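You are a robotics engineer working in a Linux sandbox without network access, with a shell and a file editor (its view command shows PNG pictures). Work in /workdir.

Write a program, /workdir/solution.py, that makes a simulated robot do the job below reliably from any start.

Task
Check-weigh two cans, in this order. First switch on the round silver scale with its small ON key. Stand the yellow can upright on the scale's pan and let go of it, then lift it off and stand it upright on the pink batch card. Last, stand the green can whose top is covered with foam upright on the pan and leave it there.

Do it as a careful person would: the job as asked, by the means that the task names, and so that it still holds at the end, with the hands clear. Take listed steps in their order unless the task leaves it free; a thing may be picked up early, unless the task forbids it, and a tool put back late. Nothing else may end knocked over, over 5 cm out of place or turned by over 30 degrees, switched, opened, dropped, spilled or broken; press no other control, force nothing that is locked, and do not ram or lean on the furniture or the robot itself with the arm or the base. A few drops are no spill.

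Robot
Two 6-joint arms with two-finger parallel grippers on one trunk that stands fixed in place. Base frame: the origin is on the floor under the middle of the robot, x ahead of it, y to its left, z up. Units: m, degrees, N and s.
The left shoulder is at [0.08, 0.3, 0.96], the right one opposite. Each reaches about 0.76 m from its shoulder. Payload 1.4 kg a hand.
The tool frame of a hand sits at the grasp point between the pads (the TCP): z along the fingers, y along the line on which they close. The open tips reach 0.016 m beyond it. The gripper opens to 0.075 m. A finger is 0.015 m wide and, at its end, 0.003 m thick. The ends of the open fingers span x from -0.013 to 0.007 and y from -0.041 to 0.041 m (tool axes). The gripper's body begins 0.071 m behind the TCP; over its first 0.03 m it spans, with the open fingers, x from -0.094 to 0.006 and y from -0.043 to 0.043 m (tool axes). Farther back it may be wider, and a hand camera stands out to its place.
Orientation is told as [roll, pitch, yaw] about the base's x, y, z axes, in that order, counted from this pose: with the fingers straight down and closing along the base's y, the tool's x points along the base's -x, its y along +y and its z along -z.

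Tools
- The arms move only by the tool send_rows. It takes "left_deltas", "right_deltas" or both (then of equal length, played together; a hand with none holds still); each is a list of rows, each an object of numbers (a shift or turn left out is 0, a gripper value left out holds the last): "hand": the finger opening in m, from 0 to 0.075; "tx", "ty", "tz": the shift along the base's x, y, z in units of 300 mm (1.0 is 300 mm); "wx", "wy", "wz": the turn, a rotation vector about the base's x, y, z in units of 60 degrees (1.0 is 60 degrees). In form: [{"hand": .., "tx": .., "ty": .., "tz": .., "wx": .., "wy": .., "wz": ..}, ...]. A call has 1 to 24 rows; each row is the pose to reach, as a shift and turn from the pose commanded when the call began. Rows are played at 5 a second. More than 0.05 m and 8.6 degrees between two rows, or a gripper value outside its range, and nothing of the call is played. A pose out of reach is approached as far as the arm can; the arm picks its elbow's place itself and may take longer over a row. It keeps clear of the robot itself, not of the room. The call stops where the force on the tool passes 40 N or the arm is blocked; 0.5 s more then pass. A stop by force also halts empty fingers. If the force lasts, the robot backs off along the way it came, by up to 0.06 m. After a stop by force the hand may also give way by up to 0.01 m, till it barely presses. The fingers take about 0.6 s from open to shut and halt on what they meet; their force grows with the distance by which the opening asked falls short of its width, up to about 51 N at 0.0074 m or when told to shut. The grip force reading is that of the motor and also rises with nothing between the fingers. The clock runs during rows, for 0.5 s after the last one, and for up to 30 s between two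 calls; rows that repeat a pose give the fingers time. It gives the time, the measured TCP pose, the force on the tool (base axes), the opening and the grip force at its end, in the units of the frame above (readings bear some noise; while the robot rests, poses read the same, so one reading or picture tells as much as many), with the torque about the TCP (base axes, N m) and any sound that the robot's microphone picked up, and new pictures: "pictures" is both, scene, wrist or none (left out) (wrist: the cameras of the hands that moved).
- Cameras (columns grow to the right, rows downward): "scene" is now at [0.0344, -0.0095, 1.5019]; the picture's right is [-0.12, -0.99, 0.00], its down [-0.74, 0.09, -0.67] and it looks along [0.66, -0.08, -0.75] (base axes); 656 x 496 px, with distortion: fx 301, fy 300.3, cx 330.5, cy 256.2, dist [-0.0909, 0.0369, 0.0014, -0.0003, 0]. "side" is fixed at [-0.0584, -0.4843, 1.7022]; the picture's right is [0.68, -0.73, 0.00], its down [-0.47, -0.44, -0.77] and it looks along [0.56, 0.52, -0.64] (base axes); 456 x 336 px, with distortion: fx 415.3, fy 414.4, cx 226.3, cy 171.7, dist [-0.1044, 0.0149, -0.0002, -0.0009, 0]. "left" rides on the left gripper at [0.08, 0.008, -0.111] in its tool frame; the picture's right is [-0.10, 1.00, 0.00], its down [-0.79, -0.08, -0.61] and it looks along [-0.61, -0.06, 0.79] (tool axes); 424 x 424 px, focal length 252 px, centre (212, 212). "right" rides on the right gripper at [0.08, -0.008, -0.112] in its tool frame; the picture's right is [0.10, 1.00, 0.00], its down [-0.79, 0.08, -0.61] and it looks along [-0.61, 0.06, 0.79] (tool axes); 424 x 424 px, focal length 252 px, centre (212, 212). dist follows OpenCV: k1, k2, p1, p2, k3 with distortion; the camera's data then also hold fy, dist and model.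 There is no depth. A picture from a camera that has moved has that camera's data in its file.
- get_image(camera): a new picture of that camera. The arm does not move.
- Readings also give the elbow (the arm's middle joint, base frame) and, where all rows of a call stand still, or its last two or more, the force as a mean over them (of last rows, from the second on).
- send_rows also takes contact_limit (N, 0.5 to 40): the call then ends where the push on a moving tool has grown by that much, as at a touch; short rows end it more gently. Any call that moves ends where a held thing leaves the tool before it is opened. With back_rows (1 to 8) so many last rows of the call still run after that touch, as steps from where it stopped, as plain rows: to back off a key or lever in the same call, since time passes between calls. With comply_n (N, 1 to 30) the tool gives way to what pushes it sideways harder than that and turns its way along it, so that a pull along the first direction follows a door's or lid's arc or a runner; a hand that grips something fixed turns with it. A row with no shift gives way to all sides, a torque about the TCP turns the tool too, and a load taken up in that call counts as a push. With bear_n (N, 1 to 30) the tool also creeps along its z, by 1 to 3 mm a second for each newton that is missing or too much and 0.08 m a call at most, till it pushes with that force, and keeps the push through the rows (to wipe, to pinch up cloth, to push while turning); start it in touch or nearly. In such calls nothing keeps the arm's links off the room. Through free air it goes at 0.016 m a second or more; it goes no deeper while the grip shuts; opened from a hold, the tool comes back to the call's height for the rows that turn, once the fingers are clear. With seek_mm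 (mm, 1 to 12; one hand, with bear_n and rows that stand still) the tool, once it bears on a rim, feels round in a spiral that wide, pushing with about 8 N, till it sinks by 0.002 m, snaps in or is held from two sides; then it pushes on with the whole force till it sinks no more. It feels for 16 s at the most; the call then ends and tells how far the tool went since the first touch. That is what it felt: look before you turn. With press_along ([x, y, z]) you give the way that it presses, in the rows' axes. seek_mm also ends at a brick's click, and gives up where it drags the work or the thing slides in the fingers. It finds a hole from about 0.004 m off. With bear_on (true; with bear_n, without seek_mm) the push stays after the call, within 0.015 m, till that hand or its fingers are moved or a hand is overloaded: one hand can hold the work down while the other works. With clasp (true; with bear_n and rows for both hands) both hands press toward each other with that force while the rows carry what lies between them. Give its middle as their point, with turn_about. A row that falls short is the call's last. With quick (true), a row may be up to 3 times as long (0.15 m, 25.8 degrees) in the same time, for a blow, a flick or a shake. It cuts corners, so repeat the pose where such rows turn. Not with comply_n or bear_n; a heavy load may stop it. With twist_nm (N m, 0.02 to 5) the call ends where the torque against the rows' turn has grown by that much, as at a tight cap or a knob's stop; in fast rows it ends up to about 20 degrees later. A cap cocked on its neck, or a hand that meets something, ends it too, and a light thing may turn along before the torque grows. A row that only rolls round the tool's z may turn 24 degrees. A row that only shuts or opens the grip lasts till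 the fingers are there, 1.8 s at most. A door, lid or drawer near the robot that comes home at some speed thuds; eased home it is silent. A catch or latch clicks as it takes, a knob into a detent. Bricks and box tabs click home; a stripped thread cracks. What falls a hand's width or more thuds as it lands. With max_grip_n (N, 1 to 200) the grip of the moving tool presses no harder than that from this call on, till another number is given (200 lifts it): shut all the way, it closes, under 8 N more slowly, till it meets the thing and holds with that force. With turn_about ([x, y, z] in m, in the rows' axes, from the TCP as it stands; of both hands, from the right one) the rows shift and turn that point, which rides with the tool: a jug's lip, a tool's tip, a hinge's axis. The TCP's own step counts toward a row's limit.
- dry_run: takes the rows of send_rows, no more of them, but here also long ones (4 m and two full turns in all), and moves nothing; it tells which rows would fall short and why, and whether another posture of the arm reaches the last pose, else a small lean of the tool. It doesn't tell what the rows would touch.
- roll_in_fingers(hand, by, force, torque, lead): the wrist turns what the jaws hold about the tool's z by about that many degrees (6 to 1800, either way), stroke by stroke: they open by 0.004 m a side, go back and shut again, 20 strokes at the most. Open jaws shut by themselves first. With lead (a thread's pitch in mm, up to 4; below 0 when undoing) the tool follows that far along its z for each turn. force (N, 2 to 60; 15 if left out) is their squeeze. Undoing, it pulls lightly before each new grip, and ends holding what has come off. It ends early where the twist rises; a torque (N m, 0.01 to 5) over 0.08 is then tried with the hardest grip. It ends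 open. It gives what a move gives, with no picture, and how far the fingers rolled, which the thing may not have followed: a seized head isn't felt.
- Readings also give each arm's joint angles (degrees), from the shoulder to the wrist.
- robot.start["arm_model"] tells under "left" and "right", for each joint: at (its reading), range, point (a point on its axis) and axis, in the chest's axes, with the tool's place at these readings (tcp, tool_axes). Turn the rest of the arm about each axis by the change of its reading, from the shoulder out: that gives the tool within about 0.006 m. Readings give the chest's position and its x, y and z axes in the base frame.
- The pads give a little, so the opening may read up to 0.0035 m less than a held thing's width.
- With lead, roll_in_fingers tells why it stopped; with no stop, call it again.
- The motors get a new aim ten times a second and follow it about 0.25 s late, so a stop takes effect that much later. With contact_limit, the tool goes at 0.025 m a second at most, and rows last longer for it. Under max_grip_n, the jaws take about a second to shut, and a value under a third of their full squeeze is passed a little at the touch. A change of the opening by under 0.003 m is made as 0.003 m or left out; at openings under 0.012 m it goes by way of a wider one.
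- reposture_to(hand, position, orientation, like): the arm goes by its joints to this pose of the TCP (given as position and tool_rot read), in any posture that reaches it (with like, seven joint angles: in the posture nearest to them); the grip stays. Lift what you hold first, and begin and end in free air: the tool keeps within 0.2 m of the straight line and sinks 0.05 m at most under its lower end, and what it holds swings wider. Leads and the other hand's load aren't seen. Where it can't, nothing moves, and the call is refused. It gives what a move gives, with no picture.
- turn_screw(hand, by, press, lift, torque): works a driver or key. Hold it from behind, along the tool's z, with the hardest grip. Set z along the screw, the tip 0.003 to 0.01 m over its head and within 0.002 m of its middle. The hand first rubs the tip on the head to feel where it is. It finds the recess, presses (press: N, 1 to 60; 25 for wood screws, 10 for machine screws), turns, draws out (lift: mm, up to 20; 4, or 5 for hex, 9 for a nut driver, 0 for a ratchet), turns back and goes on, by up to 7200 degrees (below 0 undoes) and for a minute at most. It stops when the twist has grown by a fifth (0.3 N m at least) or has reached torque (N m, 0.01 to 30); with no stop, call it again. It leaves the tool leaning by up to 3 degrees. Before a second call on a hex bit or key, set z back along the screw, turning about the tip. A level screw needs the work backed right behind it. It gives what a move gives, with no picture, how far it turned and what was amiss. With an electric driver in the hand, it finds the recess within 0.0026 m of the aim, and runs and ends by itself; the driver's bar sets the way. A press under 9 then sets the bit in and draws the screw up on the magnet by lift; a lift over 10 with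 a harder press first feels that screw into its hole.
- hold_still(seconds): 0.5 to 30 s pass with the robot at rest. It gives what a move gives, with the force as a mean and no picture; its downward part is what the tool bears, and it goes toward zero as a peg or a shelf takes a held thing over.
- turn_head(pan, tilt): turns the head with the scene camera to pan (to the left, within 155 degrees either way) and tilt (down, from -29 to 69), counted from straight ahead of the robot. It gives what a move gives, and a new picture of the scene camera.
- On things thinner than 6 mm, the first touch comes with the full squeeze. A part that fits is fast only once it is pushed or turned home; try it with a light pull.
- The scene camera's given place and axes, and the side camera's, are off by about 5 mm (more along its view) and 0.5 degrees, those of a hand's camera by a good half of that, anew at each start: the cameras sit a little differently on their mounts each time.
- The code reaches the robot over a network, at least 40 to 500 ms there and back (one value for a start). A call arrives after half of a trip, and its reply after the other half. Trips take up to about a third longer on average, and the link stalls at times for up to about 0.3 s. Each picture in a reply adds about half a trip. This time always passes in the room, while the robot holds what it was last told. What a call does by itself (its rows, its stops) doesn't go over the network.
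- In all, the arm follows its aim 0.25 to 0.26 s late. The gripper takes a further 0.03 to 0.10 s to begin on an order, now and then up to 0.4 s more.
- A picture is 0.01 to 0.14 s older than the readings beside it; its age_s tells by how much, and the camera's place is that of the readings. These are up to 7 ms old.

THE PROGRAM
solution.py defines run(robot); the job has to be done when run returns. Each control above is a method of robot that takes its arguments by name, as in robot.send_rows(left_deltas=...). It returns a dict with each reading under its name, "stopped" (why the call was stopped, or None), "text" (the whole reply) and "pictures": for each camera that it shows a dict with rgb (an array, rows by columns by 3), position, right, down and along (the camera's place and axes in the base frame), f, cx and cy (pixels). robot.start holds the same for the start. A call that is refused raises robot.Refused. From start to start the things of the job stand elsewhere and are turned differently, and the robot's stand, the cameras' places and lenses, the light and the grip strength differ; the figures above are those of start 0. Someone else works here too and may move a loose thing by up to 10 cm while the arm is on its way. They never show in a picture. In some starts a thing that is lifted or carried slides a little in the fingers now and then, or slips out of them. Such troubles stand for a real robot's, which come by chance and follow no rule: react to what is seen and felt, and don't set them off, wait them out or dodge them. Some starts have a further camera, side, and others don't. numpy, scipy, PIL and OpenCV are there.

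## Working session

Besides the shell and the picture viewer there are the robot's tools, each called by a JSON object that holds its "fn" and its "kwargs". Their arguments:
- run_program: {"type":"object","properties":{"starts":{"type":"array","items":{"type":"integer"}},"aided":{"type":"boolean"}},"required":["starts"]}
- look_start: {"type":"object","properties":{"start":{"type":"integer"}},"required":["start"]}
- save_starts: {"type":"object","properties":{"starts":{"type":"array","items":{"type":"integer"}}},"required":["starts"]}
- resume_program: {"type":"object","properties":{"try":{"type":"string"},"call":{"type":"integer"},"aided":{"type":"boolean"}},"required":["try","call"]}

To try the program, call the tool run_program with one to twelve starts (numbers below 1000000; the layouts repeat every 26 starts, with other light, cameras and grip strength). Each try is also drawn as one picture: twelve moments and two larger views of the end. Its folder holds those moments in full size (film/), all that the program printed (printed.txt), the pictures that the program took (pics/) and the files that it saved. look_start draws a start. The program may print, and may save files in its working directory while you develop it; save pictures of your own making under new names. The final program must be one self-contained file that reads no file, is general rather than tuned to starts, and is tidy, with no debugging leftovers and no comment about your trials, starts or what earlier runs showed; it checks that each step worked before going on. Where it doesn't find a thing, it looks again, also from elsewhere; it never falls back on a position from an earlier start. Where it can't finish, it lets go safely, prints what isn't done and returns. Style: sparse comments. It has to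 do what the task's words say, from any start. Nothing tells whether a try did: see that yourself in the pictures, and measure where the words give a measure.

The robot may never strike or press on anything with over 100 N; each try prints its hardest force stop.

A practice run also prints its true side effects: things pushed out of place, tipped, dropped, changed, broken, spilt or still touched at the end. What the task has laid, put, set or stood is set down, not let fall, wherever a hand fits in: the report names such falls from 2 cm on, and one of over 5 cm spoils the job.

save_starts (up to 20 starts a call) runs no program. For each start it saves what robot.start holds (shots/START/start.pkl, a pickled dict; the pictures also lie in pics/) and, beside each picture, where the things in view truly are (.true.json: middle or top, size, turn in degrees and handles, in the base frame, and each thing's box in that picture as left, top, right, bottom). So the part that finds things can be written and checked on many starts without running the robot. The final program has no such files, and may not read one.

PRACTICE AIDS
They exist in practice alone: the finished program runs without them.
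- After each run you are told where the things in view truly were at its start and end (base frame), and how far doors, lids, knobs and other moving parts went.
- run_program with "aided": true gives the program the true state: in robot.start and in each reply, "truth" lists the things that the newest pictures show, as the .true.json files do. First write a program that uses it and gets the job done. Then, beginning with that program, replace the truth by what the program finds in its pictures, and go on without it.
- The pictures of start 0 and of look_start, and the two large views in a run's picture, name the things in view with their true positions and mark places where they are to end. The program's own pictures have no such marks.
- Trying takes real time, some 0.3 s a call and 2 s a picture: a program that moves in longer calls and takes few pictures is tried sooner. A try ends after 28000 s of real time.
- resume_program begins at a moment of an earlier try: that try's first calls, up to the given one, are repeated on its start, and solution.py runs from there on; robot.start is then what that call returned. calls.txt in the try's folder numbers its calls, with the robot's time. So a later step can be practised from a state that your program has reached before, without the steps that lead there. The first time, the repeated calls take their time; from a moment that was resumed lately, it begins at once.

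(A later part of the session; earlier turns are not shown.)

View /workdir/dev/sc_scene.png

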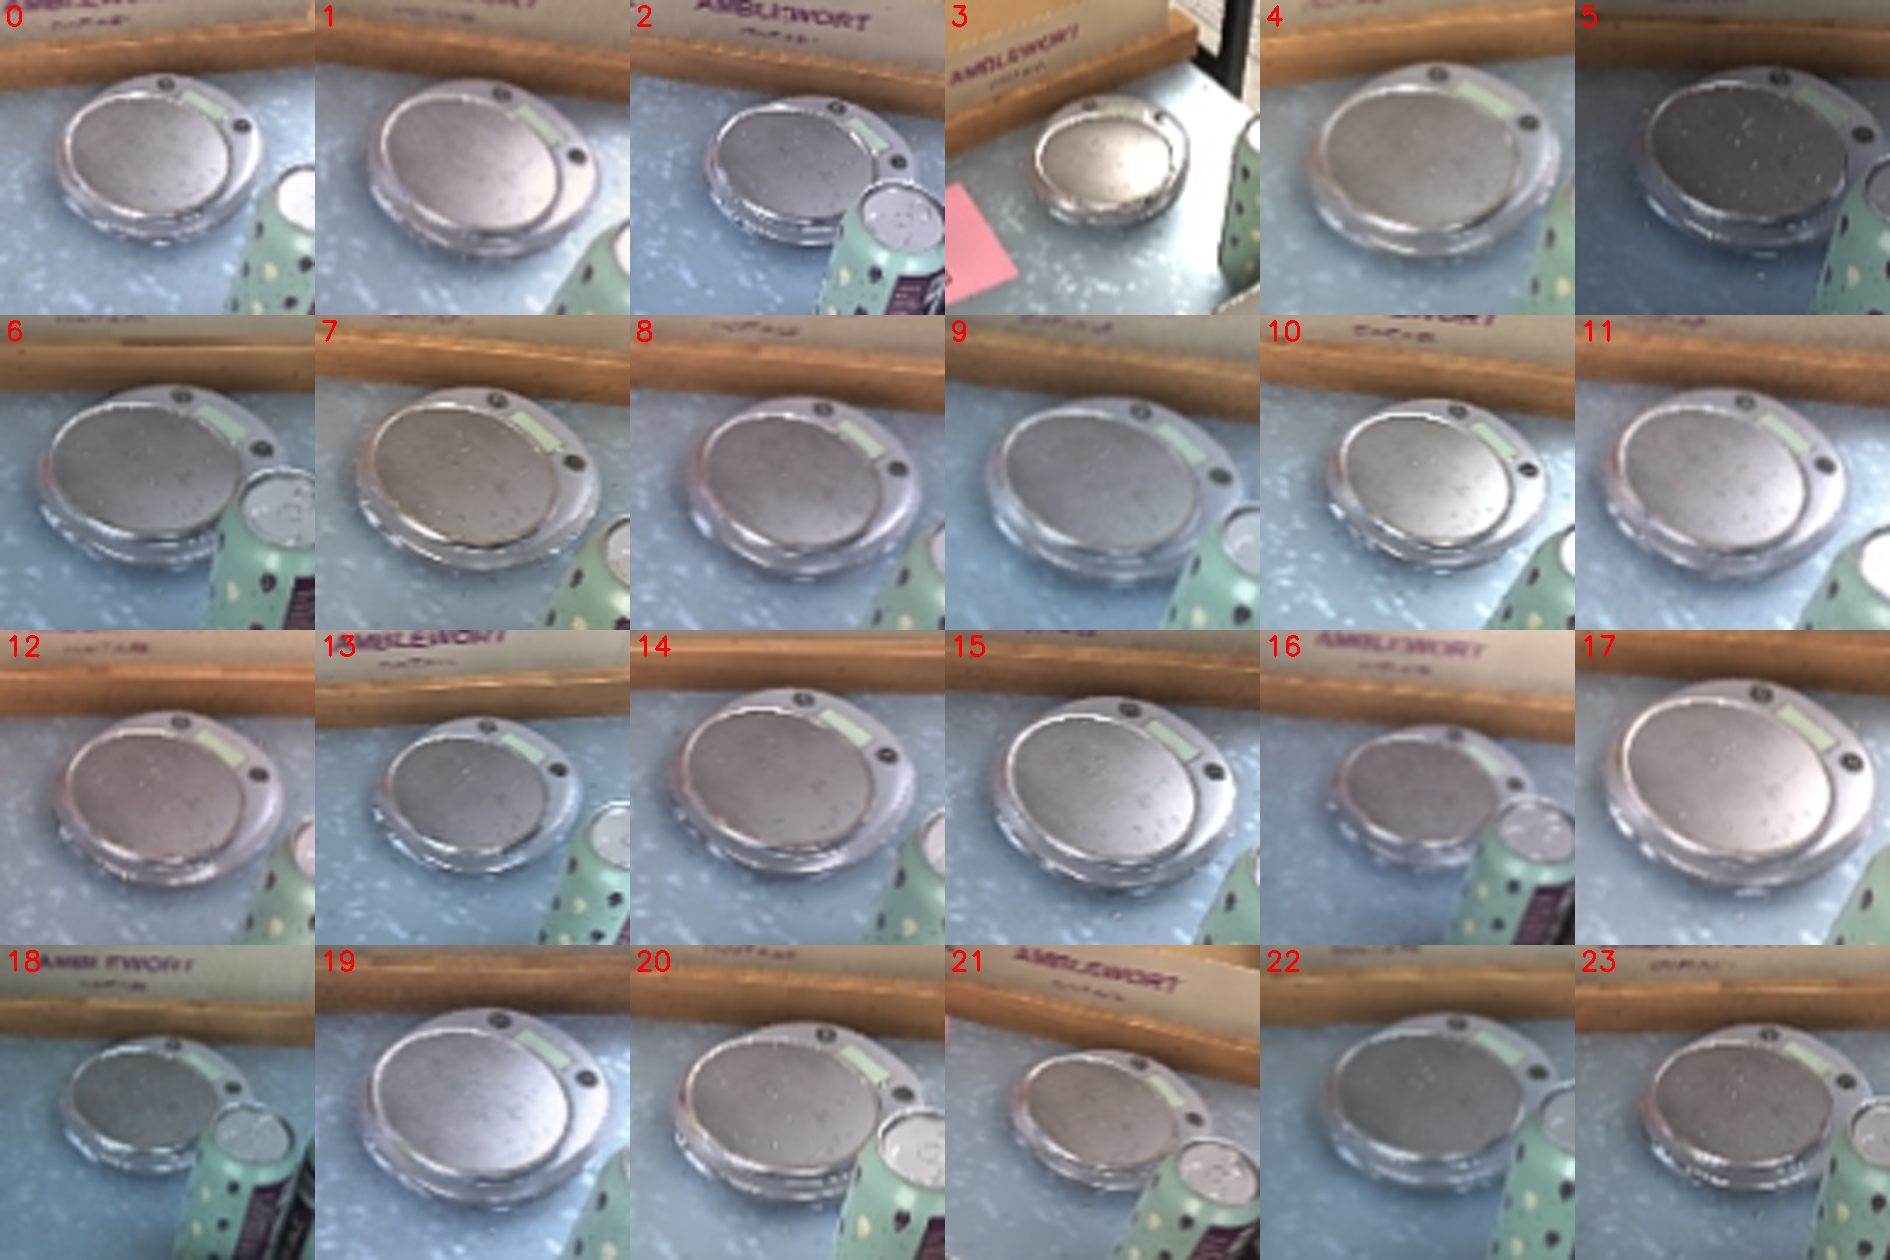

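View /workdir/dev/m18.png

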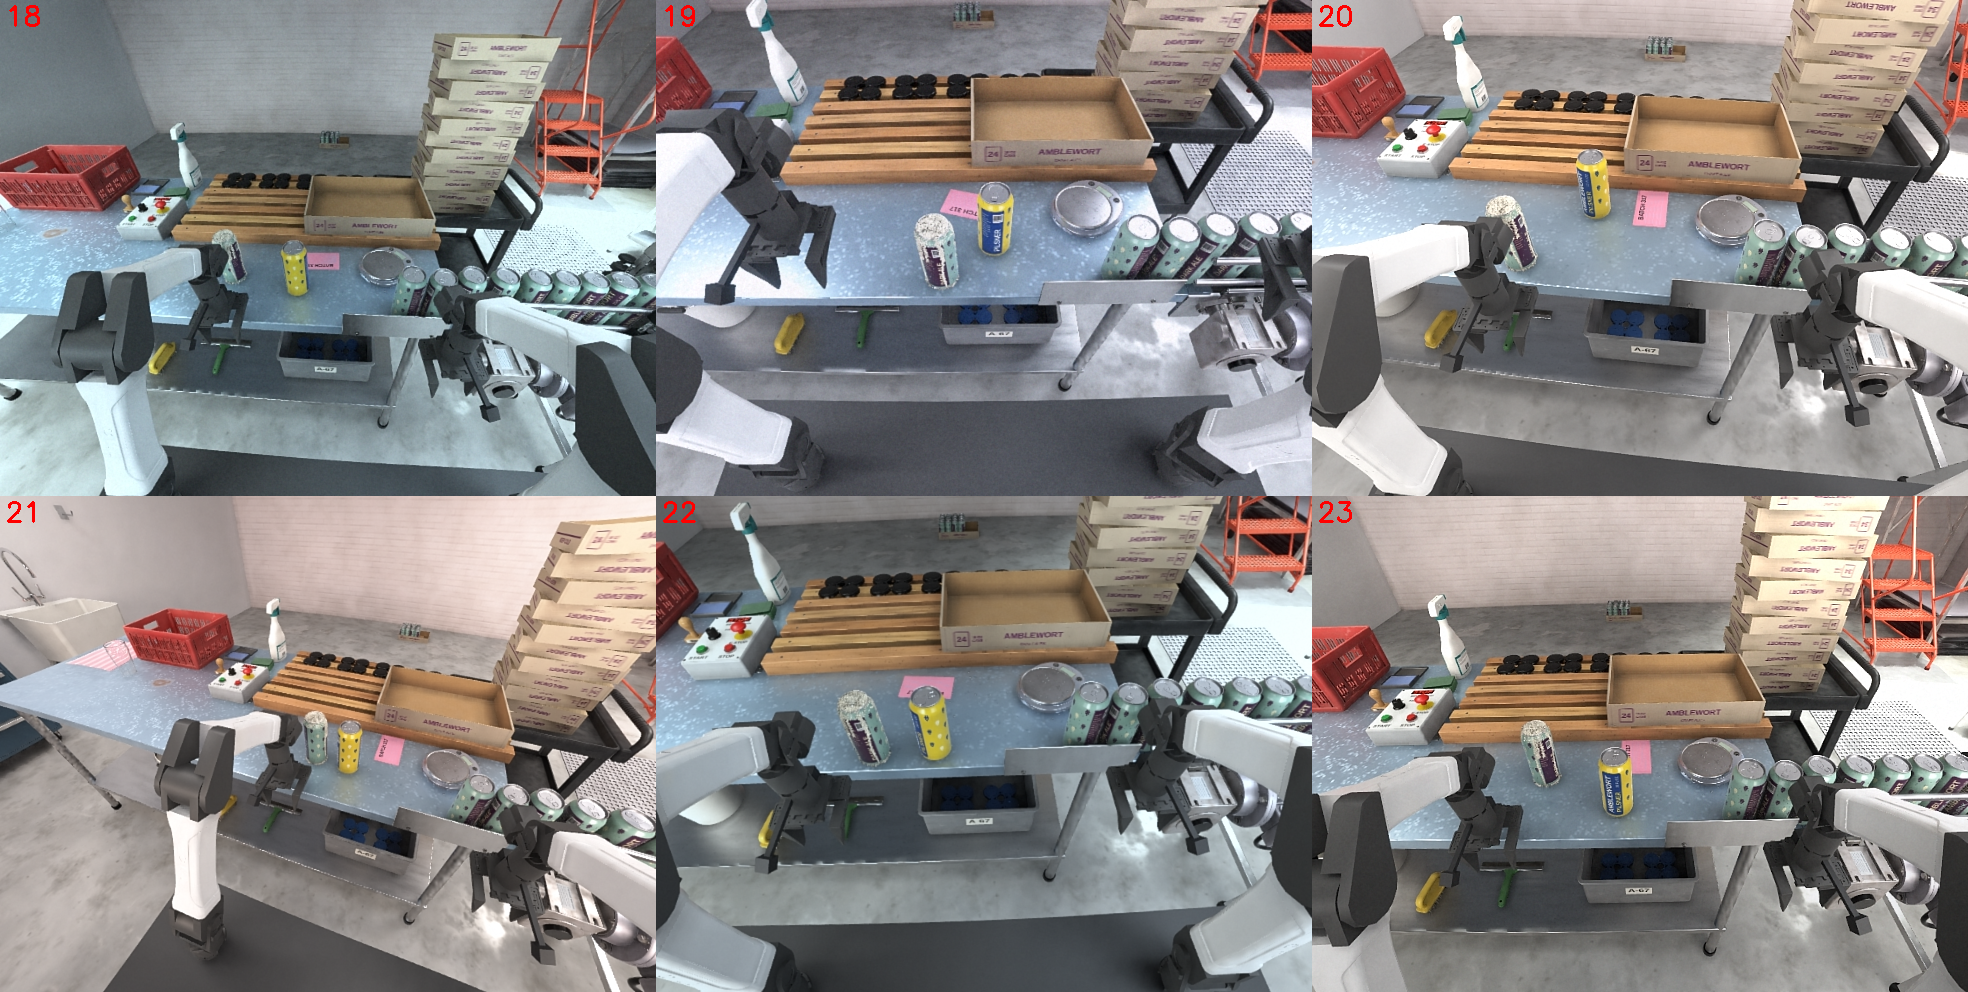

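```bash
cd /workdir; cat > dev/k0.py <<'E'
import pickle, numpy as np
from scipy.spatial.transform import Rotation as Ro
np.set_printoptions(precision=4, suppress=True)
def fk(m,q):
    R=np.eye(3); t=np.zeros(3); pts=[];axs=[]
    for i in range(7):
        a=np.array(m['axis'][i]); p=np.array(m['point'][i])
        pts.append(R@p+t); axs.append(R@a)
        if not a.any(): continue
        Ri=Ro.from_rotvec(a/np.linalg.norm(a)*np.radians(q[i]-m['at'][i])).as_matrix()
        t=R@(p-Ri@p)+t; R=R@Ri
    return R@np.array(m['tcp'])+t, R@np.array(m['tool_axes']).T, np.array(pts), np.array(axs)
for s in (0,5,9):
  d=pickle.load(open(f'shots/{s}/start.pkl','rb'))
  for h in ('left','right'):
    m=d['arm_model'][h]
    p,R,pts,axs=fk(m,[0,0,0,90,90,90,0])
    print(s,h,m['at'],p,R.round(3).tolist()); print(np.c_[pts,axs][[0,1,3,4,5,6]]) if s==0 else None
    c=d['pictures'][h]; Rt=np.array(m['tool_axes']).T
    print('  cam in tool',Rt.T@(c['position']-d[h+'_position']),Rt.T@c['right'],Rt.T@c['down'],Rt.T@c['along'],c['f'],c['rgb'].shape)
for s in range(40):
  d=pickle.load(open(f'shots/{s}/start.pkl','rb'))
  print(s,[(round(c['f']),c['rgb'].shape[:2], 'dist' in c) for k,c in sorted(d['pictures'].items())], d['pictures']['scene']['position'])
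E
python3 dev/k0.py
python3 - <<'E'
import cv2, numpy as np
ims=[np.hstack([cv2.imread(f'/workdir/shots/{s}/pics/000_{c}.png') for s in (1,5,9,20)]) for c in ('left','right')]
cv2.imwrite('/workdir/dev/t.png',np.vstack(ims))
E
```

```text
0 left [0.03, 4.79, 0.0, 87.38, 87.49, 89.6, -0.25] [0.281  0.3    0.0837] [[-1.0, -0.0, -0.0], [0.0, 1.0, -0.0], [0.0, -0.0, -1.0]]
[[ 0.06    0.3    -0.0409  0.      0.     -1.    ]
 [ 0.08    0.3     0.     -0.      1.      0.    ]
 [ 0.0801  0.3     0.264  -0.      1.      0.    ]
 [ 0.3251  0.3     0.3239 -0.      1.      0.    ]
 [ 0.3645  0.3     0.25    1.      0.     -0.    ]
 [ 0.325   0.3     0.2146  0.      0.      1.    ]]
  cam in tool [ 0.0802  0.0077 -0.1123] [-0.0984  0.9952  0.0006] [-0.7866 -0.0774 -0.6126] [-0.6096 -0.0608  0.7904] 252.5 (424, 424, 3)
0 right [-36.21, 1.36, 0.0, 90.74, 87.61, 90.2, -36.0] [ 0.2811 -0.3     0.0837] [[-1.0, 0.0, 0.0], [0.0, 1.0, -0.0], [-0.0, -0.0, -1.0]]
[[ 0.06   -0.3    -0.0409  0.      0.      1.    ]
 [ 0.08   -0.3     0.     -0.0001  1.      0.    ]
 [ 0.08   -0.3     0.264  -0.0001  1.     -0.    ]
 [ 0.325  -0.3     0.324  -0.0001  1.     -0.    ]
 [ 0.3645 -0.3     0.25   -1.     -0.0001 -0.0001]
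 [ 0.325  -0.3     0.2147  0.0001 -0.     -1.    ]]
  cam in tool [ 0.0794 -0.0084 -0.1125] [0.097  0.9953 0.0007] [-0.7868  0.0772 -0.6123] [-0.6095  0.0588  0.7906] 252.5 (424, 424, 3)
5 left [-0.18, 26.65, 0.0, 93.09, 59.84, 89.64, -0.29] [0.281  0.3    0.0837] [[-1.0, 0.0, -0.0], [0.0, 1.0, -0.0], [0.0, -0.0, -1.0]]
  cam in tool [ 0.0804  0.008  -0.1123] [-0.0969  0.9953  0.0002] [-0.7868 -0.0765 -0.6125] [-0.6097 -0.0595  0.7905] 252.5 (424, 424, 3)
5 right [-0.2, 7.94, 0.0, 118.29, 53.46, 89.77, 0.32] [ 0.2809 -0.3001  0.0836] [[-1.0, -0.0, -0.0], [-0.0, 1.0, -0.0], [0.0, -0.0, -1.0]]
  cam in tool [ 0.0797 -0.0081 -0.1124] [0.0981 0.9952 0.    ] [-0.7867  0.0776 -0.6124] [-0.6094  0.0601  0.7905] 252.5 (424, 424, 3)
9 left [-0.21, 7.82, 0.0, 118.25, 53.7, 90.31, -0.25] [0.2809 0.3    0.0837] [[-1.0, 0.0, -0.0], [0.0, 1.0, -0.0], [0.0, -0.0, -1.0]]
  cam in tool [ 0.0801  0.0082 -0.1125] [-0.0969  0.9954  0.0008] [-0.787  -0.0763 -0.6124] [-0.6093 -0.06    0.7907] 252.5 (424, 424, 3)
9 right [-0.24, 7.91, 0.0, 118.36, 53.42, 89.72, -0.22] [ 0.281  -0.3     0.0837] [[-1.0, -0.0, 0.0], [-0.0, 1.0, 0.0], [-0.0, 0.0, -1.0]]
  cam in tool [ 0.0812 -0.0081 -0.1126] [0.098  0.9953 0.0005] [-0.787   0.0778 -0.612 ] [-0.6091  0.0595  0.7908] 252.5 (424, 424, 3)
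0 [(252, (424, 424), False), (252, (424, 424), False), (301, (496, 656), True), (415, (336, 456), True)] [ 0.0344 -0.0095  1.5019]
1 [(252, (424, 424), False), (252, (424, 424), False), (299, (496, 656), True), (289, (336, 456), True)] [0.036  0.0157 1.5058]
2 [(252, (424, 424), False), (252, (424, 424), False), (295, (496, 656), True), (290, (336, 456), True)] [0.0408 0.0206 1.5173]
3 [(252, (424, 424), False), (252, (424, 424), False), (270, (496, 656), True), (415, (336, 456), True)] [ 0.0278 -0.0481  1.515 ]
4 [(252, (424, 424), False), (252, (424, 424), False), (351, (496, 656), True), (415, (336, 456), True)] [ 0.026  -0.0111  1.4912]
5 [(252, (424, 424), False), (252, (424, 424), False), (371, (496, 656), True), (299, (336, 456), True)] [0.0406 0.0042 1.512 ]
6 [(252, (424, 424), False), (252, (424, 424), False), (373, (496, 656), True), (415, (336, 456), True)] [0.0422 0.0013 1.5152]
7 [(252, (424, 424), False), (252, (424, 424), False), (323, (496, 656), True), (339, (336, 456), True)] [0.03   0.0089 1.4956]
8 [(252, (424, 424), False), (252, (424, 424), False), (311, (496, 656), True), (383, (336, 456), True)] [0.0233 0.0057 1.4877]
9 [(252, (424, 424), False), (252, (424, 424), False), (366, (496, 656), True), (339, (336, 456), True)] [0.0373 0.0173 1.5088]
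10 [(252, (424, 424), False), (252, (424, 424), False), (293, (496, 656), True), (298, (336, 456), True)] [0.0292 0.0111 1.495 ]
11 [(252, (424, 424), False), (252, (424, 424), False), (327, (496, 656), True), (313, (336, 456), True)] [0.0359 0.012  1.5048]
12 [(252, (424, 424), False), (252, (424, 424), False), (308, (496, 656), True), (372, (336, 456), True)] [ 0.0251 -0.0013  1.4893]
13 [(252, (424, 424), False), (252, (424, 424), False), (279, (496, 656), True), (415, (336, 456), True)] [ 0.0257 -0.0058  1.4902]
14 [(252, (424, 424), False), (252, (424, 424), False), (338, (496, 656), True), (369, (336, 456), True)] [0.0394 0.001  1.5069]
15 [(252, (424, 424), False), (252, (424, 424), False), (330, (496, 656), True), (415, (336, 456), True)] [0.0411 0.0079 1.5135]
16 [(252, (424, 424), False), (252, (424, 424), False), (290, (496, 656), True), (415, (336, 456), True)] [0.0347 0.0131 1.5031]
17 [(252, (424, 424), False), (252, (424, 424), False), (362, (496, 656), True), (378, (336, 456), True)] [0.0369 0.0103 1.5061]
18 [(252, (424, 424), False), (252, (424, 424), False), (284, (496, 656), True), (415, (336, 456), True)] [0.04   0.0064 1.511 ]
19 [(252, (424, 424), False), (252, (424, 424), False), (350, (496, 656), True), (415, (336, 456), True)] [ 0.0282 -0.0002  1.4928]
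20 [(252, (424, 424), False), (252, (424, 424), False), (368, (496, 656), True), (370, (336, 456), True)] [0.0334 0.009  1.5002]
21 [(252, (424, 424), False), (252, (424, 424), False), (273, (496, 656), True), (320, (336, 456), True)] [0.0332 0.0284 1.5071]
22 [(252, (424, 424), False), (252, (424, 424), False), (354, (496, 656), True), (385, (336, 456), True)] [ 0.0308 -0.003   1.4962]
23 [(252, (424, 424), False), (252, (424, 424), False), (343, (496, 656), True), (415, (336, 456), True)] [ 0.0402 -0.0015  1.511 ]
24 [(252, (424, 424), False), (252, (424, 424), False), (273, (496, 656), True), (369, (336, 456), True)] [ 0.0343 -0.0066  1.5013]
25 [(252, (424, 424), False), (252, (424, 424), False), (288, (496, 656), True), (415, (336, 456), True)] [0.0389 0.026  1.5163]
26 [(252, (424, 424), False), (252, (424, 424), False), (357, (496, 656), True), (415, (336, 456), True)] [0.0363 0.0096 1.5049]
27 [(252, (424, 424), False), (252, (424, 424), False), (373, (496, 656), True), (382, (336, 456), True)] [ 0.0339 -0.0021  1.5003]
28 [(252, (424, 424), False), (252, (424, 424), False), (333, (496, 656), True), (415, (336, 456), True)] [0.0348 0.0187 1.505 ]
29 [(252, (424, 424), False), (252, (424, 424), False), (370, (496, 656), True), (353, (336, 456), True)] [ 0.0255 -0.0333  1.499 ]
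30 [(252, (424, 424), False), (252, (424, 424), False), (330, (496, 656), True), (315, (336, 456), True)] [ 0.0379 -0.0146  1.5089]
31 [(252, (424, 424), False), (252, (424, 424), False), (270, (496, 656), True), (376, (336, 456), True)] [0.0366 0.0096 1.5036]
32 [(252, (424, 424), False), (252, (424, 424), False), (331, (496, 656), True), (372, (336, 456), True)] [ 0.0403 -0.0089  1.512 ]
33 [(252, (424, 424), False), (252, (424, 424), False), (288, (496, 656), True), (362, (336, 456), True)] [ 0.0311 -0.0123  1.4977]
34 [(252, (424, 424), False), (252, (424, 424), False), (310, (496, 656), True), (298, (336, 456), True)] [ 0.03   -0.0027  1.4951]
35 [(252, (424, 424), False), (252, (424, 424), False), (326, (496, 656), True), (415, (336, 456), True)] [0.0402 0.0128 1.5128]
36 [(252, (424, 424), False), (252, (424, 424), False), (284, (496, 656), True), (415, (336, 456), True)] [0.0424 0.0007 1.5156]
37 [(252, (424, 424), False), (252, (424, 424), False), (318, (496, 656), True), (316, (336, 456), True)] [ 0.0332 -0.01    1.5003]
38 [(252, (424, 424), False), (252, (424, 424), False), (313, (496, 656), True), (382, (336, 456), True)] [ 0.0233 -0.0083  1.4879]
39 [(252, (424, 424), False), (252, (424, 424), False), (275, (496, 656), True), (410, (336, 456), True)] [ 0.0338 -0.0087  1.5008]
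```

View /workdir/dev/t.png

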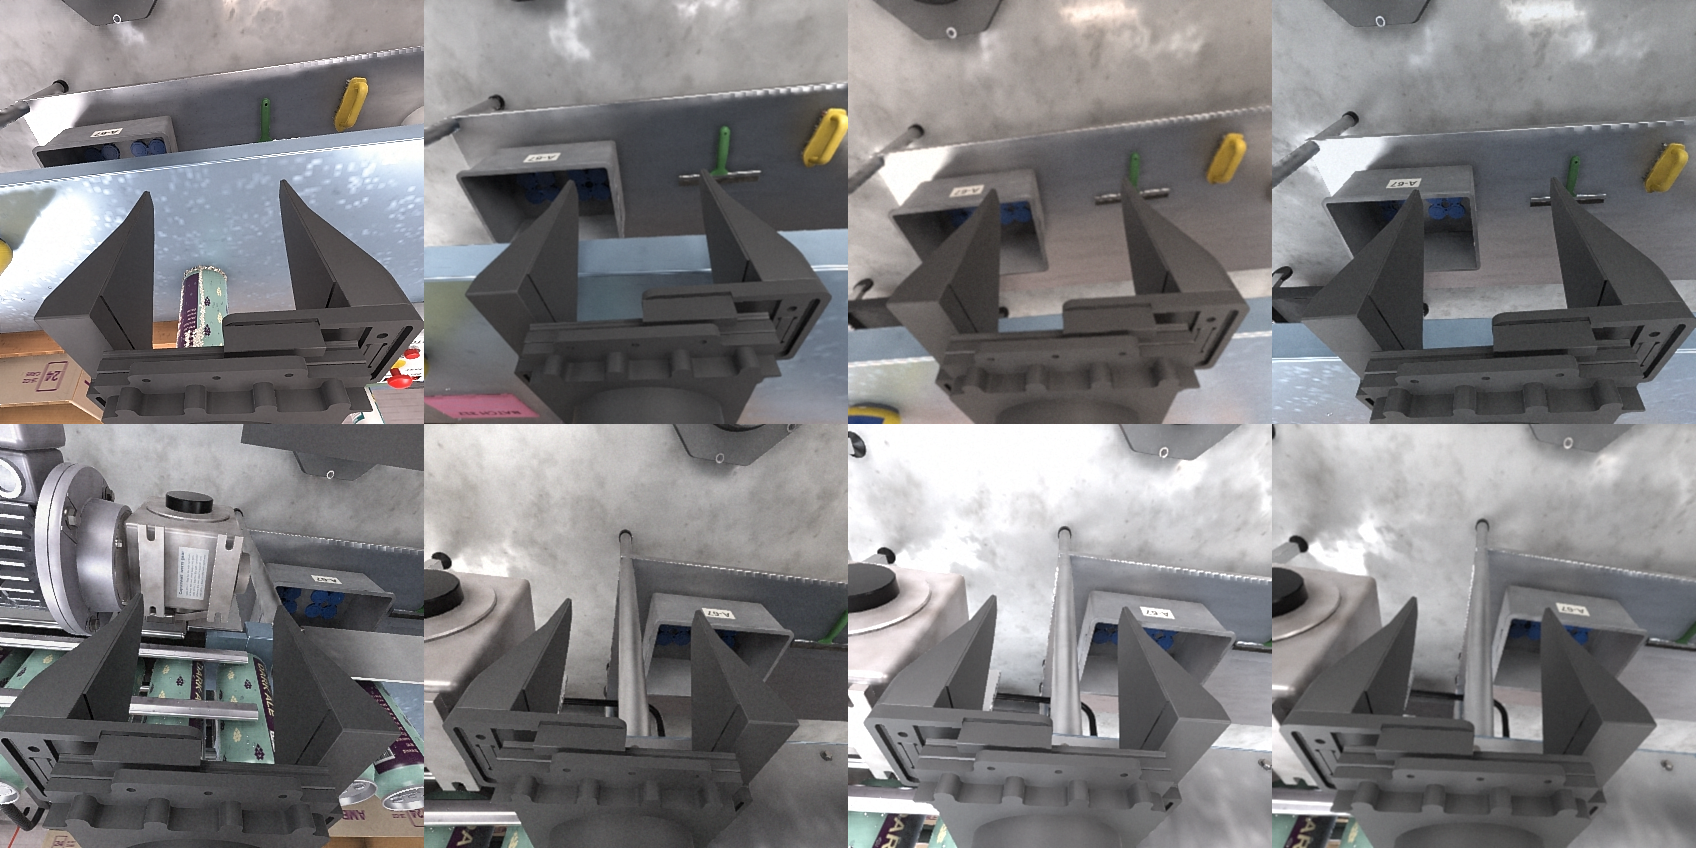

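```bash
cd /workdir; cat > dev/kin.py <<'E'
import numpy as np, pickle
from scipy.spatial.transform import Rotation as Ro
UP=np.array([0,0,1.0])
def tool_rot(heading, tilt, roll=0.0):
    h,t,r=np.broadcast_arrays(*[np.radians(np.asarray(a,float)) for a in (heading,tilt,roll)])
    z=np.stack([np.sin(t)*np.cos(h),np.sin(t)*np.sin(h),-np.cos(t)],-1)
    y=np.stack([-np.sin(h),np.cos(h),0*h],-1)
    x=np.cross(y,z)
    c,s=np.cos(r)[...,None],np.sin(r)[...,None]
    return np.stack([c*x+s*y,c*y-s*x,z],-1)
WRIST=np.array([-0.044,0,-0.1663]); L1=0.264; L2=np.hypot(.245,.06); BEND=np.arctan2(.06,.245); L3=0.074
def ik(side,p,R):
    base=np.array([0.06,0.3*side,0.96])
    w=p+R@WRIST
    d=w-base; a=np.arctan2(d[...,1],d[...,0])
    er=np.stack([np.cos(a),np.sin(a),0*a],-1); et=np.stack([-np.sin(a),np.cos(a),0*a],-1)
    z=R[...,2]; zr=(z*er).sum(-1); zt=(z*et).sum(-1)
    phi=np.arctan2(zr,-z[...,2])
    u=np.sin(phi)[...,None]*er-np.cos(phi)[...,None]*UP
    v=np.cos(phi)[...,None]*er+np.sin(phi)[...,None]*UP
    j4=w-L3*u; sh=base+0.02*er
    r=((j4-sh)*er).sum(-1); h=j4[...,2]-sh[...,2]; D=np.hypot(r,h)
    el=np.arccos(np.clip((D*D-L1*L1-L2*L2)/(2*L1*L2),-1,1))
    q2=np.arctan2(r,h)-np.arctan2(L2*np.sin(el),L1+L2*np.cos(el))
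    q3=el+BEND
    q4=-phi-q2-q3+np.pi
    q5=np.arcsin(np.clip(zt,-1,1))
    q6=np.arctan2((R[...,1]*v).sum(-1),-(R[...,0]*v).sum(-1))
    q=np.degrees(np.stack([a,q2,q3,q4,q5,q6],-1))
    elbow=sh+L1*(np.sin(q2)[...,None]*er+np.cos(q2)[...,None]*UP)
    return q,L1+L2-D,sh,elbow,j4,w
def read_pose(r,h):
    R=Ro.from_euler('xyz',r[h+'_tool_rot'],degrees=True).as_matrix()@np.diag([-1.,1,-1])
    return np.array(r[h+'_position']),R
E
cat > dev/base.py <<'E'
class Bot:
    def __init__(s,robot):
        s.r=robot; s.last=robot.start; s.n=0; s.log=[]
    def note(s,res,tag=''):
        s.last=res
        if res.get('pictures') or tag:
            import cv2
            d={k:v for k,v in res.items() if k!='pictures'}
            d['pictures']={c:dict(p) for c,p in (res.get('pictures') or {}).items()}
            pickle.dump(d,open(f'r{s.n:03d}_{tag}.pkl','wb')); s.n+=1
        return res
    def pose(s,h): return read_pose(s.last,h)
    def move(s,h,p,R=None,hand=None,step=0.03,turn=6,tag='',hold=1,**kw):
        p0,R0=s.pose(h)
        if R is None: R=R0
        dp=np.array(p)-p0; w=Ro.from_matrix(R@R0.T).as_rotvec(degrees=True)
        n=int(max(1,np.ceil(np.linalg.norm(dp)/step),np.ceil(np.linalg.norm(w)/turn)))
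        k=0
        while k<n:
            m=min(n-k,24-hold); rows=[]
            for i in list(range(1,m+1))+[m]*hold:
                a=dp*i/n/0.3; b=w*i/n/60
                row=dict(tx=a[0],ty=a[1],tz=a[2],wx=b[0],wy=b[1],wz=b[2])
                row={q:float(v) for q,v in row.items()}
                if hand is not None: row['hand']=hand
                rows.append(row)
            k+=m
            kk=dict(kw)
            if k<n: kk.pop('pictures',None)
            res=s.note(s.r.send_rows(**{h+'_deltas':rows},**kk),tag if k>=n else '')
            if res['stopped']: print('  STOP',res['stopped']); break
        p1,R1=s.pose(h)
        print(f"{res['t']:.1f} {h} {tag} to",np.round(p,4),'err mm',np.round((p1-p)*1000,1),'deg',np.round(Ro.from_matrix(R1@R.T).as_rotvec(degrees=True),1),'F',res[h+'_force'],'w',res[h+'_gripper_width'],res[h+'_finger_force'],'q',res[h+'_joint angles'])
        return res
def thing(res,name):
    for t in res['truth'] if isinstance(res['truth'],list) else res['truth']['things']:
        if t['name']==name: return t
E
cat > dev/e1.py <<'E'
def run(robot):
    b=Bot(robot)
    print(type(robot.start['truth']), str(robot.start['truth'])[:300])
    pan=np.array(thing(robot.start,'scale pan')['top']); key=pan+[0.024,-0.082,-0.009]
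    Y=np.array(thing(robot.start,'pilsner can')['centre'])
    for h in ('left','right'):
        p,R=b.pose(h); b.move(h,[p[0],p[1],1.12],tool_rot(0,15))
    res=b.move('right',[0.40,-0.33,1.2],tool_rot(0,45),pictures='both',tag='high'); print(res['text']); print(list(res))
    b.move('right',key+[-0.03,0,0.2],tool_rot(0,45),pictures='both',tag='over')
    b.move('right',key+[-0.03,0,0.2],tool_rot(0,45,-90),pictures='both',tag='over90',hand=0.0)
    b.move('right',key+[0,0,0.1],tool_rot(0,45,-90),pictures='both',tag='low90')
    b.move('right',key+[0,0,0.05],tool_rot(0,45,-90),pictures='both',tag='lower90')
    b.move('right',key+[-0.03,0,0.2],tool_rot(0,45,-90))
    b.move('right',key+[-0.03,0,0.2],tool_rot(0,45,90),pictures='both',tag='overm90')
    b.move('right',key+[0,0,0.1],tool_rot(0,45,90),pictures='both',tag='lowm90')
    b.move('right',key+[0,0,0.05],tool_rot(0,45,90),pictures='both',tag='lowerm90')
    b.move('right',key+[-0.03,0,0.2],tool_rot(0,45,90))
    b.move('right',[0.35,-0.4,1.2],tool_rot(0,45,0))
    hd=-34; e=np.array([np.cos(np.radians(hd)),np.sin(np.radians(hd)),0])
    g=np.array([Y[0],Y[1],1.017])
    b.move('left',g-0.08*e+[0,0,0.1],tool_rot(hd,55),pictures='both',tag='yhigh')
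    b.move('left',g-0.08*e+[0,0,0.03],tool_rot(hd,55),pictures='both',tag='ypre')
    b.move('left',g-0.06*e,tool_rot(hd,55),pictures='both',tag='ypre2')
    b.move('left',g-0.06*e,tool_rot(hd,55),pictures='both',tag='ypre3')
E
cat dev/kin.py dev/base.py dev/e1.py > solution.py
python3 - <<'E'
import sys; sys.path.insert(0,'/workdir/dev')
from kin import *
for s in (0,5):
  d=pickle.load(open(f'/workdir/shots/{s}/start.pkl','rb'))
  for h,sd in (('left',1),('right',-1)):
    p,R=read_pose(d,h); print(ik(sd,p,R)[0].round(1), d[h+'_joint angles'], abs(R-np.array(d['arm_model'][h]['tool_axes']).T).max())
for p,R in [([.546,-.295,1.125],tool_rot(0,45,90)),([.576,-.295,.975],tool_rot(0,45,-90)),([.332,.128,1.117],tool_rot(-34,55)),([.348,.116,1.017],tool_rot(-34,55))]:
    o=ik(1 if p[1]>0 else -1,np.array(p),R); print(o[0].round(1),o[1])
E
```

```text
[-0.   4.8 87.4 87.5 -0.4  0.3] [0.0, 4.8, 0.0, 87.4, 87.5, 89.6, -0.3] 0.0007007891632910407
[-36.2   1.4  90.8  87.6  -0.2 -36. ] [-36.2, 1.4, 0.0, 90.7, 87.6, 90.2, -36.0] 0.0006640441434073588
[ 0.2 26.7 93.1 59.9 -0.4  0.3] [-0.2, 26.7, 0.0, 93.1, 59.8, 89.6, -0.3] 0.0006934339595946071
[ -0.2   8.  118.3  53.4   0.2   0.3] [-0.2, 7.9, 0.0, 118.3, 53.5, 89.8, 0.3] 0.0005093964337621877
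[-6.  12.8 73.1 49.3  4.3 85.7] 0.06763943907321818
[  7.   18.9  99.7  16.6  -5.  -85. ] 0.13849263510201631
[-31.4 -23.6 106.7  41.9  -2.1   1.5] 0.16060440365437378
[-31.9 -22.7 129.3  18.4  -1.7   1.2] 0.24078163899282412
```

{"fn": "run_program", "kwargs": {"starts": [0], "aided": true}}

```text
start 0: the program ran to its end; ended at 35 s after 21 calls; force stops 0; side effects: none; picture: runs/003_start0/film.png
truly, at the start (base frame, m): scale power key middle [0.576, -0.295, 0.924], slid to -0.0 (shut 0.0, open 0.002); pilsner can middle [0.398, 0.083, 0.978], turned -63.0 degrees; scale pan top [0.552, -0.213, 0.934], turned -90.0 degrees; batch card middle [0.546, 0.028, 0.901], turned -127.0 degrees; foamy dark ale can middle [0.541, 0.199, 0.978], turned 24.0 degrees; can tab middle [0.39, -0.482, 1.054], turned to -0.0 degrees (shut 0.0, open 85.0); can tab middle [0.39, -0.406, 1.054], turned to -0.0 degrees (shut 0.0, open 85.0); dark ale can middle [0.4, -0.479, 0.979], turned 26.0 degrees; dark ale can middle [0.398, -0.4, 0.978], turned 38.0 degrees; can tab middle [0.408, -0.548, 1.054], turned to -0.0 degrees (shut 0.0, open 85.0); dark ale can middle [0.401, -0.556, 0.979], turned -74.0 degrees; can tab middle [0.378, -0.321, 1.054], turned to -0.0 degrees (shut 0.0, open 85.0); dark ale can middle [0.386, -0.329, 0.978], turned 5.0 degrees; can tab middle [0.391, -0.627, 1.054], turned to -0.0 degrees (shut 0.0, open 85.0); can tab middle [0.408, 0.088, 1.054], turned to -0.0 degrees (shut 0.0, open 85.0); dark ale can middle [0.4, -0.623, 0.979], turned 172.0 degrees
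truly, at the end (base frame, m): scale power key middle [0.576, -0.295, 0.924], slid to -0.0 (shut 0.0, open 0.002); pilsner can middle [0.398, 0.083, 0.978], turned -63.0 degrees; scale pan top [0.552, -0.213, 0.934], turned -90.0 degrees; batch card middle [0.546, 0.028, 0.901], turned -127.0 degrees; foamy dark ale can middle [0.541, 0.199, 0.978], turned 24.0 degrees; can tab middle [0.408, 0.088, 1.054], turned to -0.0 degrees (shut 0.0, open 85.0); can tab middle [0.39, -0.406, 1.054], turned to -0.0 degrees (shut 0.0, open 85.0); can tab middle [0.378, -0.321, 1.054], turned to -0.0 degrees (shut 0.0, open 85.0); can tab middle [0.39, -0.482, 1.054], turned to -0.0 degrees (shut 0.0, open 85.0); can tab middle [0.4, -0.267, 1.054], turned to -0.0 degrees (shut 0.0, open 85.0); can tab middle [0.408, -0.548, 1.054], turned to -0.0 degrees (shut 0.0, open 85.0); dark ale can middle [0.398, -0.4, 0.978], turned 38.0 degrees; dark ale can middle [0.386, -0.329, 0.978], turned 5.0 degrees; dark ale can middle [0.4, -0.479, 0.979], turned 26.0 degrees; dark ale can middle [0.392, -0.259, 0.978], turned 125.0 degrees; can tab middle [0.391, -0.627, 1.054], turned to -0.0 degrees (shut 0.0, open 85.0)
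truly, parts that move: scale power key slides from 0 (shut) to 2 (open) mm: -0 at the start, -0 to -0 on the way, -0 at the end; can tab turns from 0 (shut) to 85 (open) degrees: -0 at the start, -0 to -0 on the way, -0 at the end; can tab turns from 0 (shut) to 85 (open) degrees: -0 at the start, -0 to -0 on the way, -0 at the end; can tab turns from 0 (shut) to 85 (open) degrees: -0 at the start, -0 to -0 on the way, -0 at the end; can tab turns from 0 (shut) to 85 (open) degrees: -0 at the start, -0 to -0 on the way, -0 at the end; can tab turns from 0 (shut) to 85 (open) degrees: -0 at the start, -0 to -0 on the way, -0 at the end; can tab turns from 0 (shut) to 85 (open) degrees: -0 at the start, -0 to -0 on the way, -0 at the end; can tab turns from 0 (shut) to 85 (open) degrees: -0 at the start, -0 to -0 on the way, -0 at the end
 angles', 'right_elbow', 'right hand out of reach, approached as far as the arm can', "right joints allow a turn about the tool's z of", 'chest position', 'chest axes', 'head pan, tilt', 'truth', 'pictures']
6.0 right over to [ 0.546 -0.295  1.125] err mm [0.9 1.5 4. ] deg [ 0.1 -0.8  0.2] F [1.6, -0.5, 2.7] w 0.075 0.1 q [0.9, 24.0, 0.0, 49.5, 60.7, 90.4, 0.6]
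9.9 right over90 to [ 0.546 -0.295  1.125] err mm [ 1.3 -0.6 -6.1] deg [ 0.4  0.5 -0.3] F [4.0, 0.8, 3.3] w 0.0 33.7 q [7.4, 13.4, 0.0, 73.3, 49.0, 95.1, -84.2]
11.6 right low90 to [ 0.576 -0.295  1.025] err mm [-3.4  1.7 11.3] deg [-0.1 -1.1  0. ] F [0.4, 0.3, 1.1] w 0.0 33.8 q [7.4, 15.6, 0.0, 90.7, 27.8, 95.4, -85.0]
13.2 right lower90 to [ 0.576 -0.295  0.975] err mm [2.4 1.3 3.1] deg [-0.1 -0.5  0. ] F [0.4, -0.1, 1.3] w 0.0 33.9 q [7.2, 19.1, 0.0, 99.1, 16.6, 95.2, -85.0]
15.3 right  to [ 0.546 -0.295  1.125] err mm [  2.1  -0.6 -14.7] deg [-0.3  1.1  0.2] F [1.7, -0.5, -0.5] w 0.0 33.6 q [7.4, 13.4, 0.0, 75.0, 47.9, 95.2, -84.9]
17.9 right overm90 to [ 0.546 -0.295  1.125] err mm [ 0.8  1.1 -9.9] deg [ 102.7    0.2 -105.4] F [3.6, 0.6, 2.3] w 0.0 33.5 q [7.1, 8.7, 0.0, 83.2, 44.7, 95.1, -117.7]
19.6 right lowm90 to [ 0.576 -0.295  1.025] err mm [-29.3   2.3  89.4] deg [ 102.7    0.2 -105.4] F [4.2, 0.7, 2.4] w 0.0 33.8 q [7.2, 8.7, 0.0, 83.4, 44.6, 95.1, -117.6]
21.4 right lowerm90 to [ 0.576 -0.295  0.975] err mm [-29.4   3.2 139.6] deg [ 102.5   -0.  -105.2] F [2.1, -0.5, 0.5] w 0.0 34.2 q [7.4, 8.7, 0.0, 83.4, 44.5, 95.5, -117.7]
23.1 right  to [ 0.546 -0.295  1.125] err mm [  0.6   5.1 -10. ] deg [ 102.4   -0.3 -105. ] F [3.0, 0.1, 1.9] w 0.0 33.8 q [7.8, 8.7, 0.0, 83.4, 44.5, 95.9, -117.7]
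28.1 right  to [ 0.35 -0.4   1.2 ] err mm [-1.2  0.2  3.1] deg [-0.6  0.2  0. ] F [-1.5, 2.0, -5.2] w 0.0 33.7 q [-25.9, -3.6, 0.0, 60.7, 81.1, 72.4, -19.4]
31.1 left yhigh to [0.3317 0.1277 1.117 ] err mm [-0.8 -0.3  1.2] deg [-0.4  0.3  0.2] F [1.8, 0.9, 0.6] w 0.075 0.1 q [31.4, -23.5, 0.0, 106.3, 42.3, 87.7, -1.0]
32.7 left ypre to [0.3317 0.1277 1.047 ] err mm [ 0.4 -0.7  0.3] deg [-0.1 -0.2  0.2] F [0.4, -0.8, 2.4] w 0.075 0.1 q [31.8, -27.2, 0.0, 125.1, 26.9, 88.4, -1.2]
34.0 left ypre2 to [0.3483 0.1166 1.017 ] err mm [-0.4  1.4  2.8] deg [-0.3 -0.8  0. ] F [-3.6, -0.6, -0.5] w 0.075 0.1 q [31.7, -23.5, 0.0, 129.7, 18.1, 88.3, -1.5]
35.3 left ypre3 to [0.3483 0.1166 1.017 ] err mm [-0.8 -0.9 -3.3] deg [ 0.3  0.2 -0.4] F [0.2, 1.8, -1.8] w 0.075 0.1 q [31.9, -22.5, 0.0, 129.7, 18.1, 88.0, -1.6]
```

```bash
cd /workdir; ls runs/003_start0 runs/003_start0/pics | head -70 | tr '\n' ' '; head -c 3000 runs/003_start0/printed.txt; cat > dev/show.py <<'E'
import sys, pickle, glob, cv2, numpy as np
# show.py run cam idx... [--crop]
def load(run,i): return pickle.load(open(glob.glob(f'{run}/r{i:03d}_*.pkl')[0],'rb'))
def sheet(ims,cols,out,w=None):
    H=max(i.shape[0] for i in ims); W=max(i.shape[1] for i in ims)
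    ims=[cv2.copyMakeBorder(i,0,H-i.shape[0],0,W-i.shape[1],cv2.BORDER_CONSTANT) for i in ims]
    while len(ims)%cols: ims.append(np.zeros_like(ims[0]))
    im=np.vstack([np.hstack(ims[i:i+cols]) for i in range(0,len(ims),cols)])
    if w: im=cv2.resize(im,(w,int(im.shape[0]*w/im.shape[1])),interpolation=cv2.INTER_AREA)
    cv2.imwrite(out,im)
E
python3 - <<'E'
import sys; sys.path.insert(0,'/workdir/dev')
from show import *
run='/workdir/runs/003_start0'
ims=[]
for i,c in [(1,'right'),(2,'right'),(3,'right'),(4,'right'),(8,'left'),(9,'left'),(10,'left')]:
    d=load(run,i); ims.append(d['pictures'][c]['rgb'][:,:,::-1].copy()); print(list(d['pictures']))
sheet(ims,4,'/workdir/dev/t.png')
ims=[]
for i,c in [(1,'scene'),(4,'scene'),(10,'scene'),(1,'side'),(4,'side'),(10,'side')]:
    d=load(run,i); 
    if c in d['pictures']: ims.append(cv2.resize(d['pictures'][c]['rgb'][:,:,::-1],(656,496)))
sheet(ims,3,'/workdir/dev/t2.png')
E
```

```text
runs/003_start0: calls.txt film film.png pics printed.txt r000_high.pkl r001_over.pkl r002_over90.pkl r003_low90.pkl r004_lower90.pkl r005_overm90.pkl r006_lowm90.pkl r007_lowerm90.pkl r008_yhigh.pkl r009_ypre.pkl r010_ypre2.pkl r011_ypre3.pkl solution.py  runs/003_start0/pics: 000_left.json 000_left.png 000_right.json 000_right.png 000_scene.json 000_scene.png 000_side.json 000_side.png 003_right.json 003_right.png 003_scene.json 003_scene.png 004_right.json 004_right.png 004_scene.json 004_scene.png 005_right.json 005_right.png 005_scene.json 005_scene.png 006_right.json 006_right.png 006_scene.json 006_scene.png 007_right.json 007_right.png 007_scene.json 007_scene.png 010_right.json 010_right.png 010_scene.json 010_scene.png 012_right.json 012_right.png 012_scene.json 012_scene.png 014_right.json 014_right.png 014_scene.json 014_scene.png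 019_left.json 019_left.png 019_scene.json 019_scene.png 020_left.json 020_left.png 020_scene.json 020_scene.png 021_left.json <class 'list'> [{'name': 'scale power key', 'centre': [0.576, -0.295, 0.924], 'handles': [[0.576, -0.295, 0.925]], 'moves': 'slides', 'axis': [0.0, 0.0, -1.0], 'now': -0.0, 'shut_open': [0.0, 0.002]}, {'name': 'pilsner can', 'centre': [0.398, 0.083, 0.978], 'size': [0.066, 0.066, 0.157], 'yaw': -63.0, 'tilt': 0, '
0.8 left  to [0.3065 0.2989 1.12  ] err mm [ -0.4  -0.1 -82.8] deg [-0.2 13.9 -0.3] F [0.5, -0.1, -1.8] w 0.075 0.1 q [0.1, 4.2, 0.0, 86.9, 87.7, 89.8, -0.2]
1.6 right  to [ 0.2372 -0.4625  1.12  ] err mm [  0.    0.3 -85.3] deg [-0.2 14.7 -0.2] F [-0.1, 0.3, -2.7] w 0.075 0.1 q [-36.3, 1.3, 0.0, 90.7, 87.7, 90.0, -36.1]
2.6 right high to [ 0.4  -0.33  1.2 ] err mm [-146.2 -119.6 -148.6] deg [-0.5 39.4 -0.4] F [-1.2, -1.3, -1.6] w 0.075 0.1 q [-33.7, -0.5, 0.0, 88.0, 87.6, 87.4, -33.5]
t: 2.6
left_position: [0.3059, 0.299, 1.038]
left_tool_rot: [-0.3, -1.3, -0.3]
left_force: [-0.4, 0.0, -2.2]
left_wrist_torque: [0.01, -0.02, -0.01]
left_gripper_width: 0.075
left_finger_force: 0.1
left_joint angles: [0.1, 4.0, 0.0, 86.9, 87.7, 89.7, -0.2]
left_elbow: [0.0981, 0.3, 1.223]
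right_position: [0.2538, -0.4496, 1.0514]
right_tool_rot: [-0.6, -5.6, -0.1]
right_force: [-1.2, -1.3, -1.6]
right_wrist_torque: [-0.02, -0.03, 0.03]
right_gripper_width: 0.075
right_finger_force: 0.1
right_joint angles: [-33.7, -0.5, 0.0, 88.0, 87.6, 87.4, -33.5]
right_elbow: [0.0749, -0.31, 1.2239]
right hand out of reach, approached as far as the arm can: row 2 (row 2: joint 4 at its end (1 is at the shoulder); short by 0.031 m and 5.0 degrees)
right joints allow a turn about the tool's z of: [160.0, -80.0]
chest position: [0.0001, -0.0, 0.96]
chest axes: [[1.0, 0.0, 0.0], [0.0, 1.0, 0.0], [0.0, 0.0, 1.0]]
head pan, tilt: [-6.7, 48.3]
['stopped', 'text', 't', 'left_position', 'left_tool_rot', 'left_force', 'left_wrist_torque', 'left_gripper_width', 'left_finger_force', 'left_joint angles', 'left_elbow', 'right_position', 'right_tool_rot', 'right_force', 'right_wrist_torque', 'right_gripper_width', 'right_finger_force', 'right_joint angles', 'right_elbow', 'right hand out of reach, approached as far as the arm can', "right joints allow a turn about the tool's z of", 'chest position', 'chest axes', 'head pan, tilt', 'truth', 'pictures']
6.0 right over to [ 0.546 -0.295  1.125] err mm [0.9 1.5 4. ] deg [ 0.1 -0.8  0.2] F [1.6, -0.5, 2.7] w 0.075 0.1 q [0.9, 24.0, 0.0, 49.5, 60.7, 90.4, 0.6]
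9.9 right over90 to [ 0.546 -0.295  1.125] err mm [ 1.3 -0.6 -6.1] deg [ 0.4  0.5 -0.3] F [4.0, 0.8, 3.3] w 0.0 33.7 q [7.4, 13.4, 0.0, 73.3, 49.0, 95.1, -84.2]
11.6 right low90 to [ 0.576 -0.295  1.025] err mm [-3.4  1.7 11.3] deg [-0.1 -1.1  0. ] F [0.4, 0.3, 1.1] w 0.0 33.8 q [7.4, 15.6, 0.0, 90.7, 27.8, 95.4, -85.0]
13.2 right lower90 to [ 0.576 -0.295  0.975] err mm [2.4 1.3 3.1] deg [-0.1 -0.5  0. ] F [0.4, -0.1, 1.3] w 0.0 33.9 q [7.2, 19.1, 0.0, 99.1, 16.6, 95.2, -85.0]
15.3 right  to [ 0.546 -0.295  1.125] err mm [  2.1  -0.6 -14.7] deg [-0.3  1.1  0.2] F [1.7, -0.5, -0.5] w ['scene', 'right']
['scene', 'right']
['scene', 'right']
['scene', 'right']
['scene', 'left']
['scene', 'left']
['scene', 'left']
```

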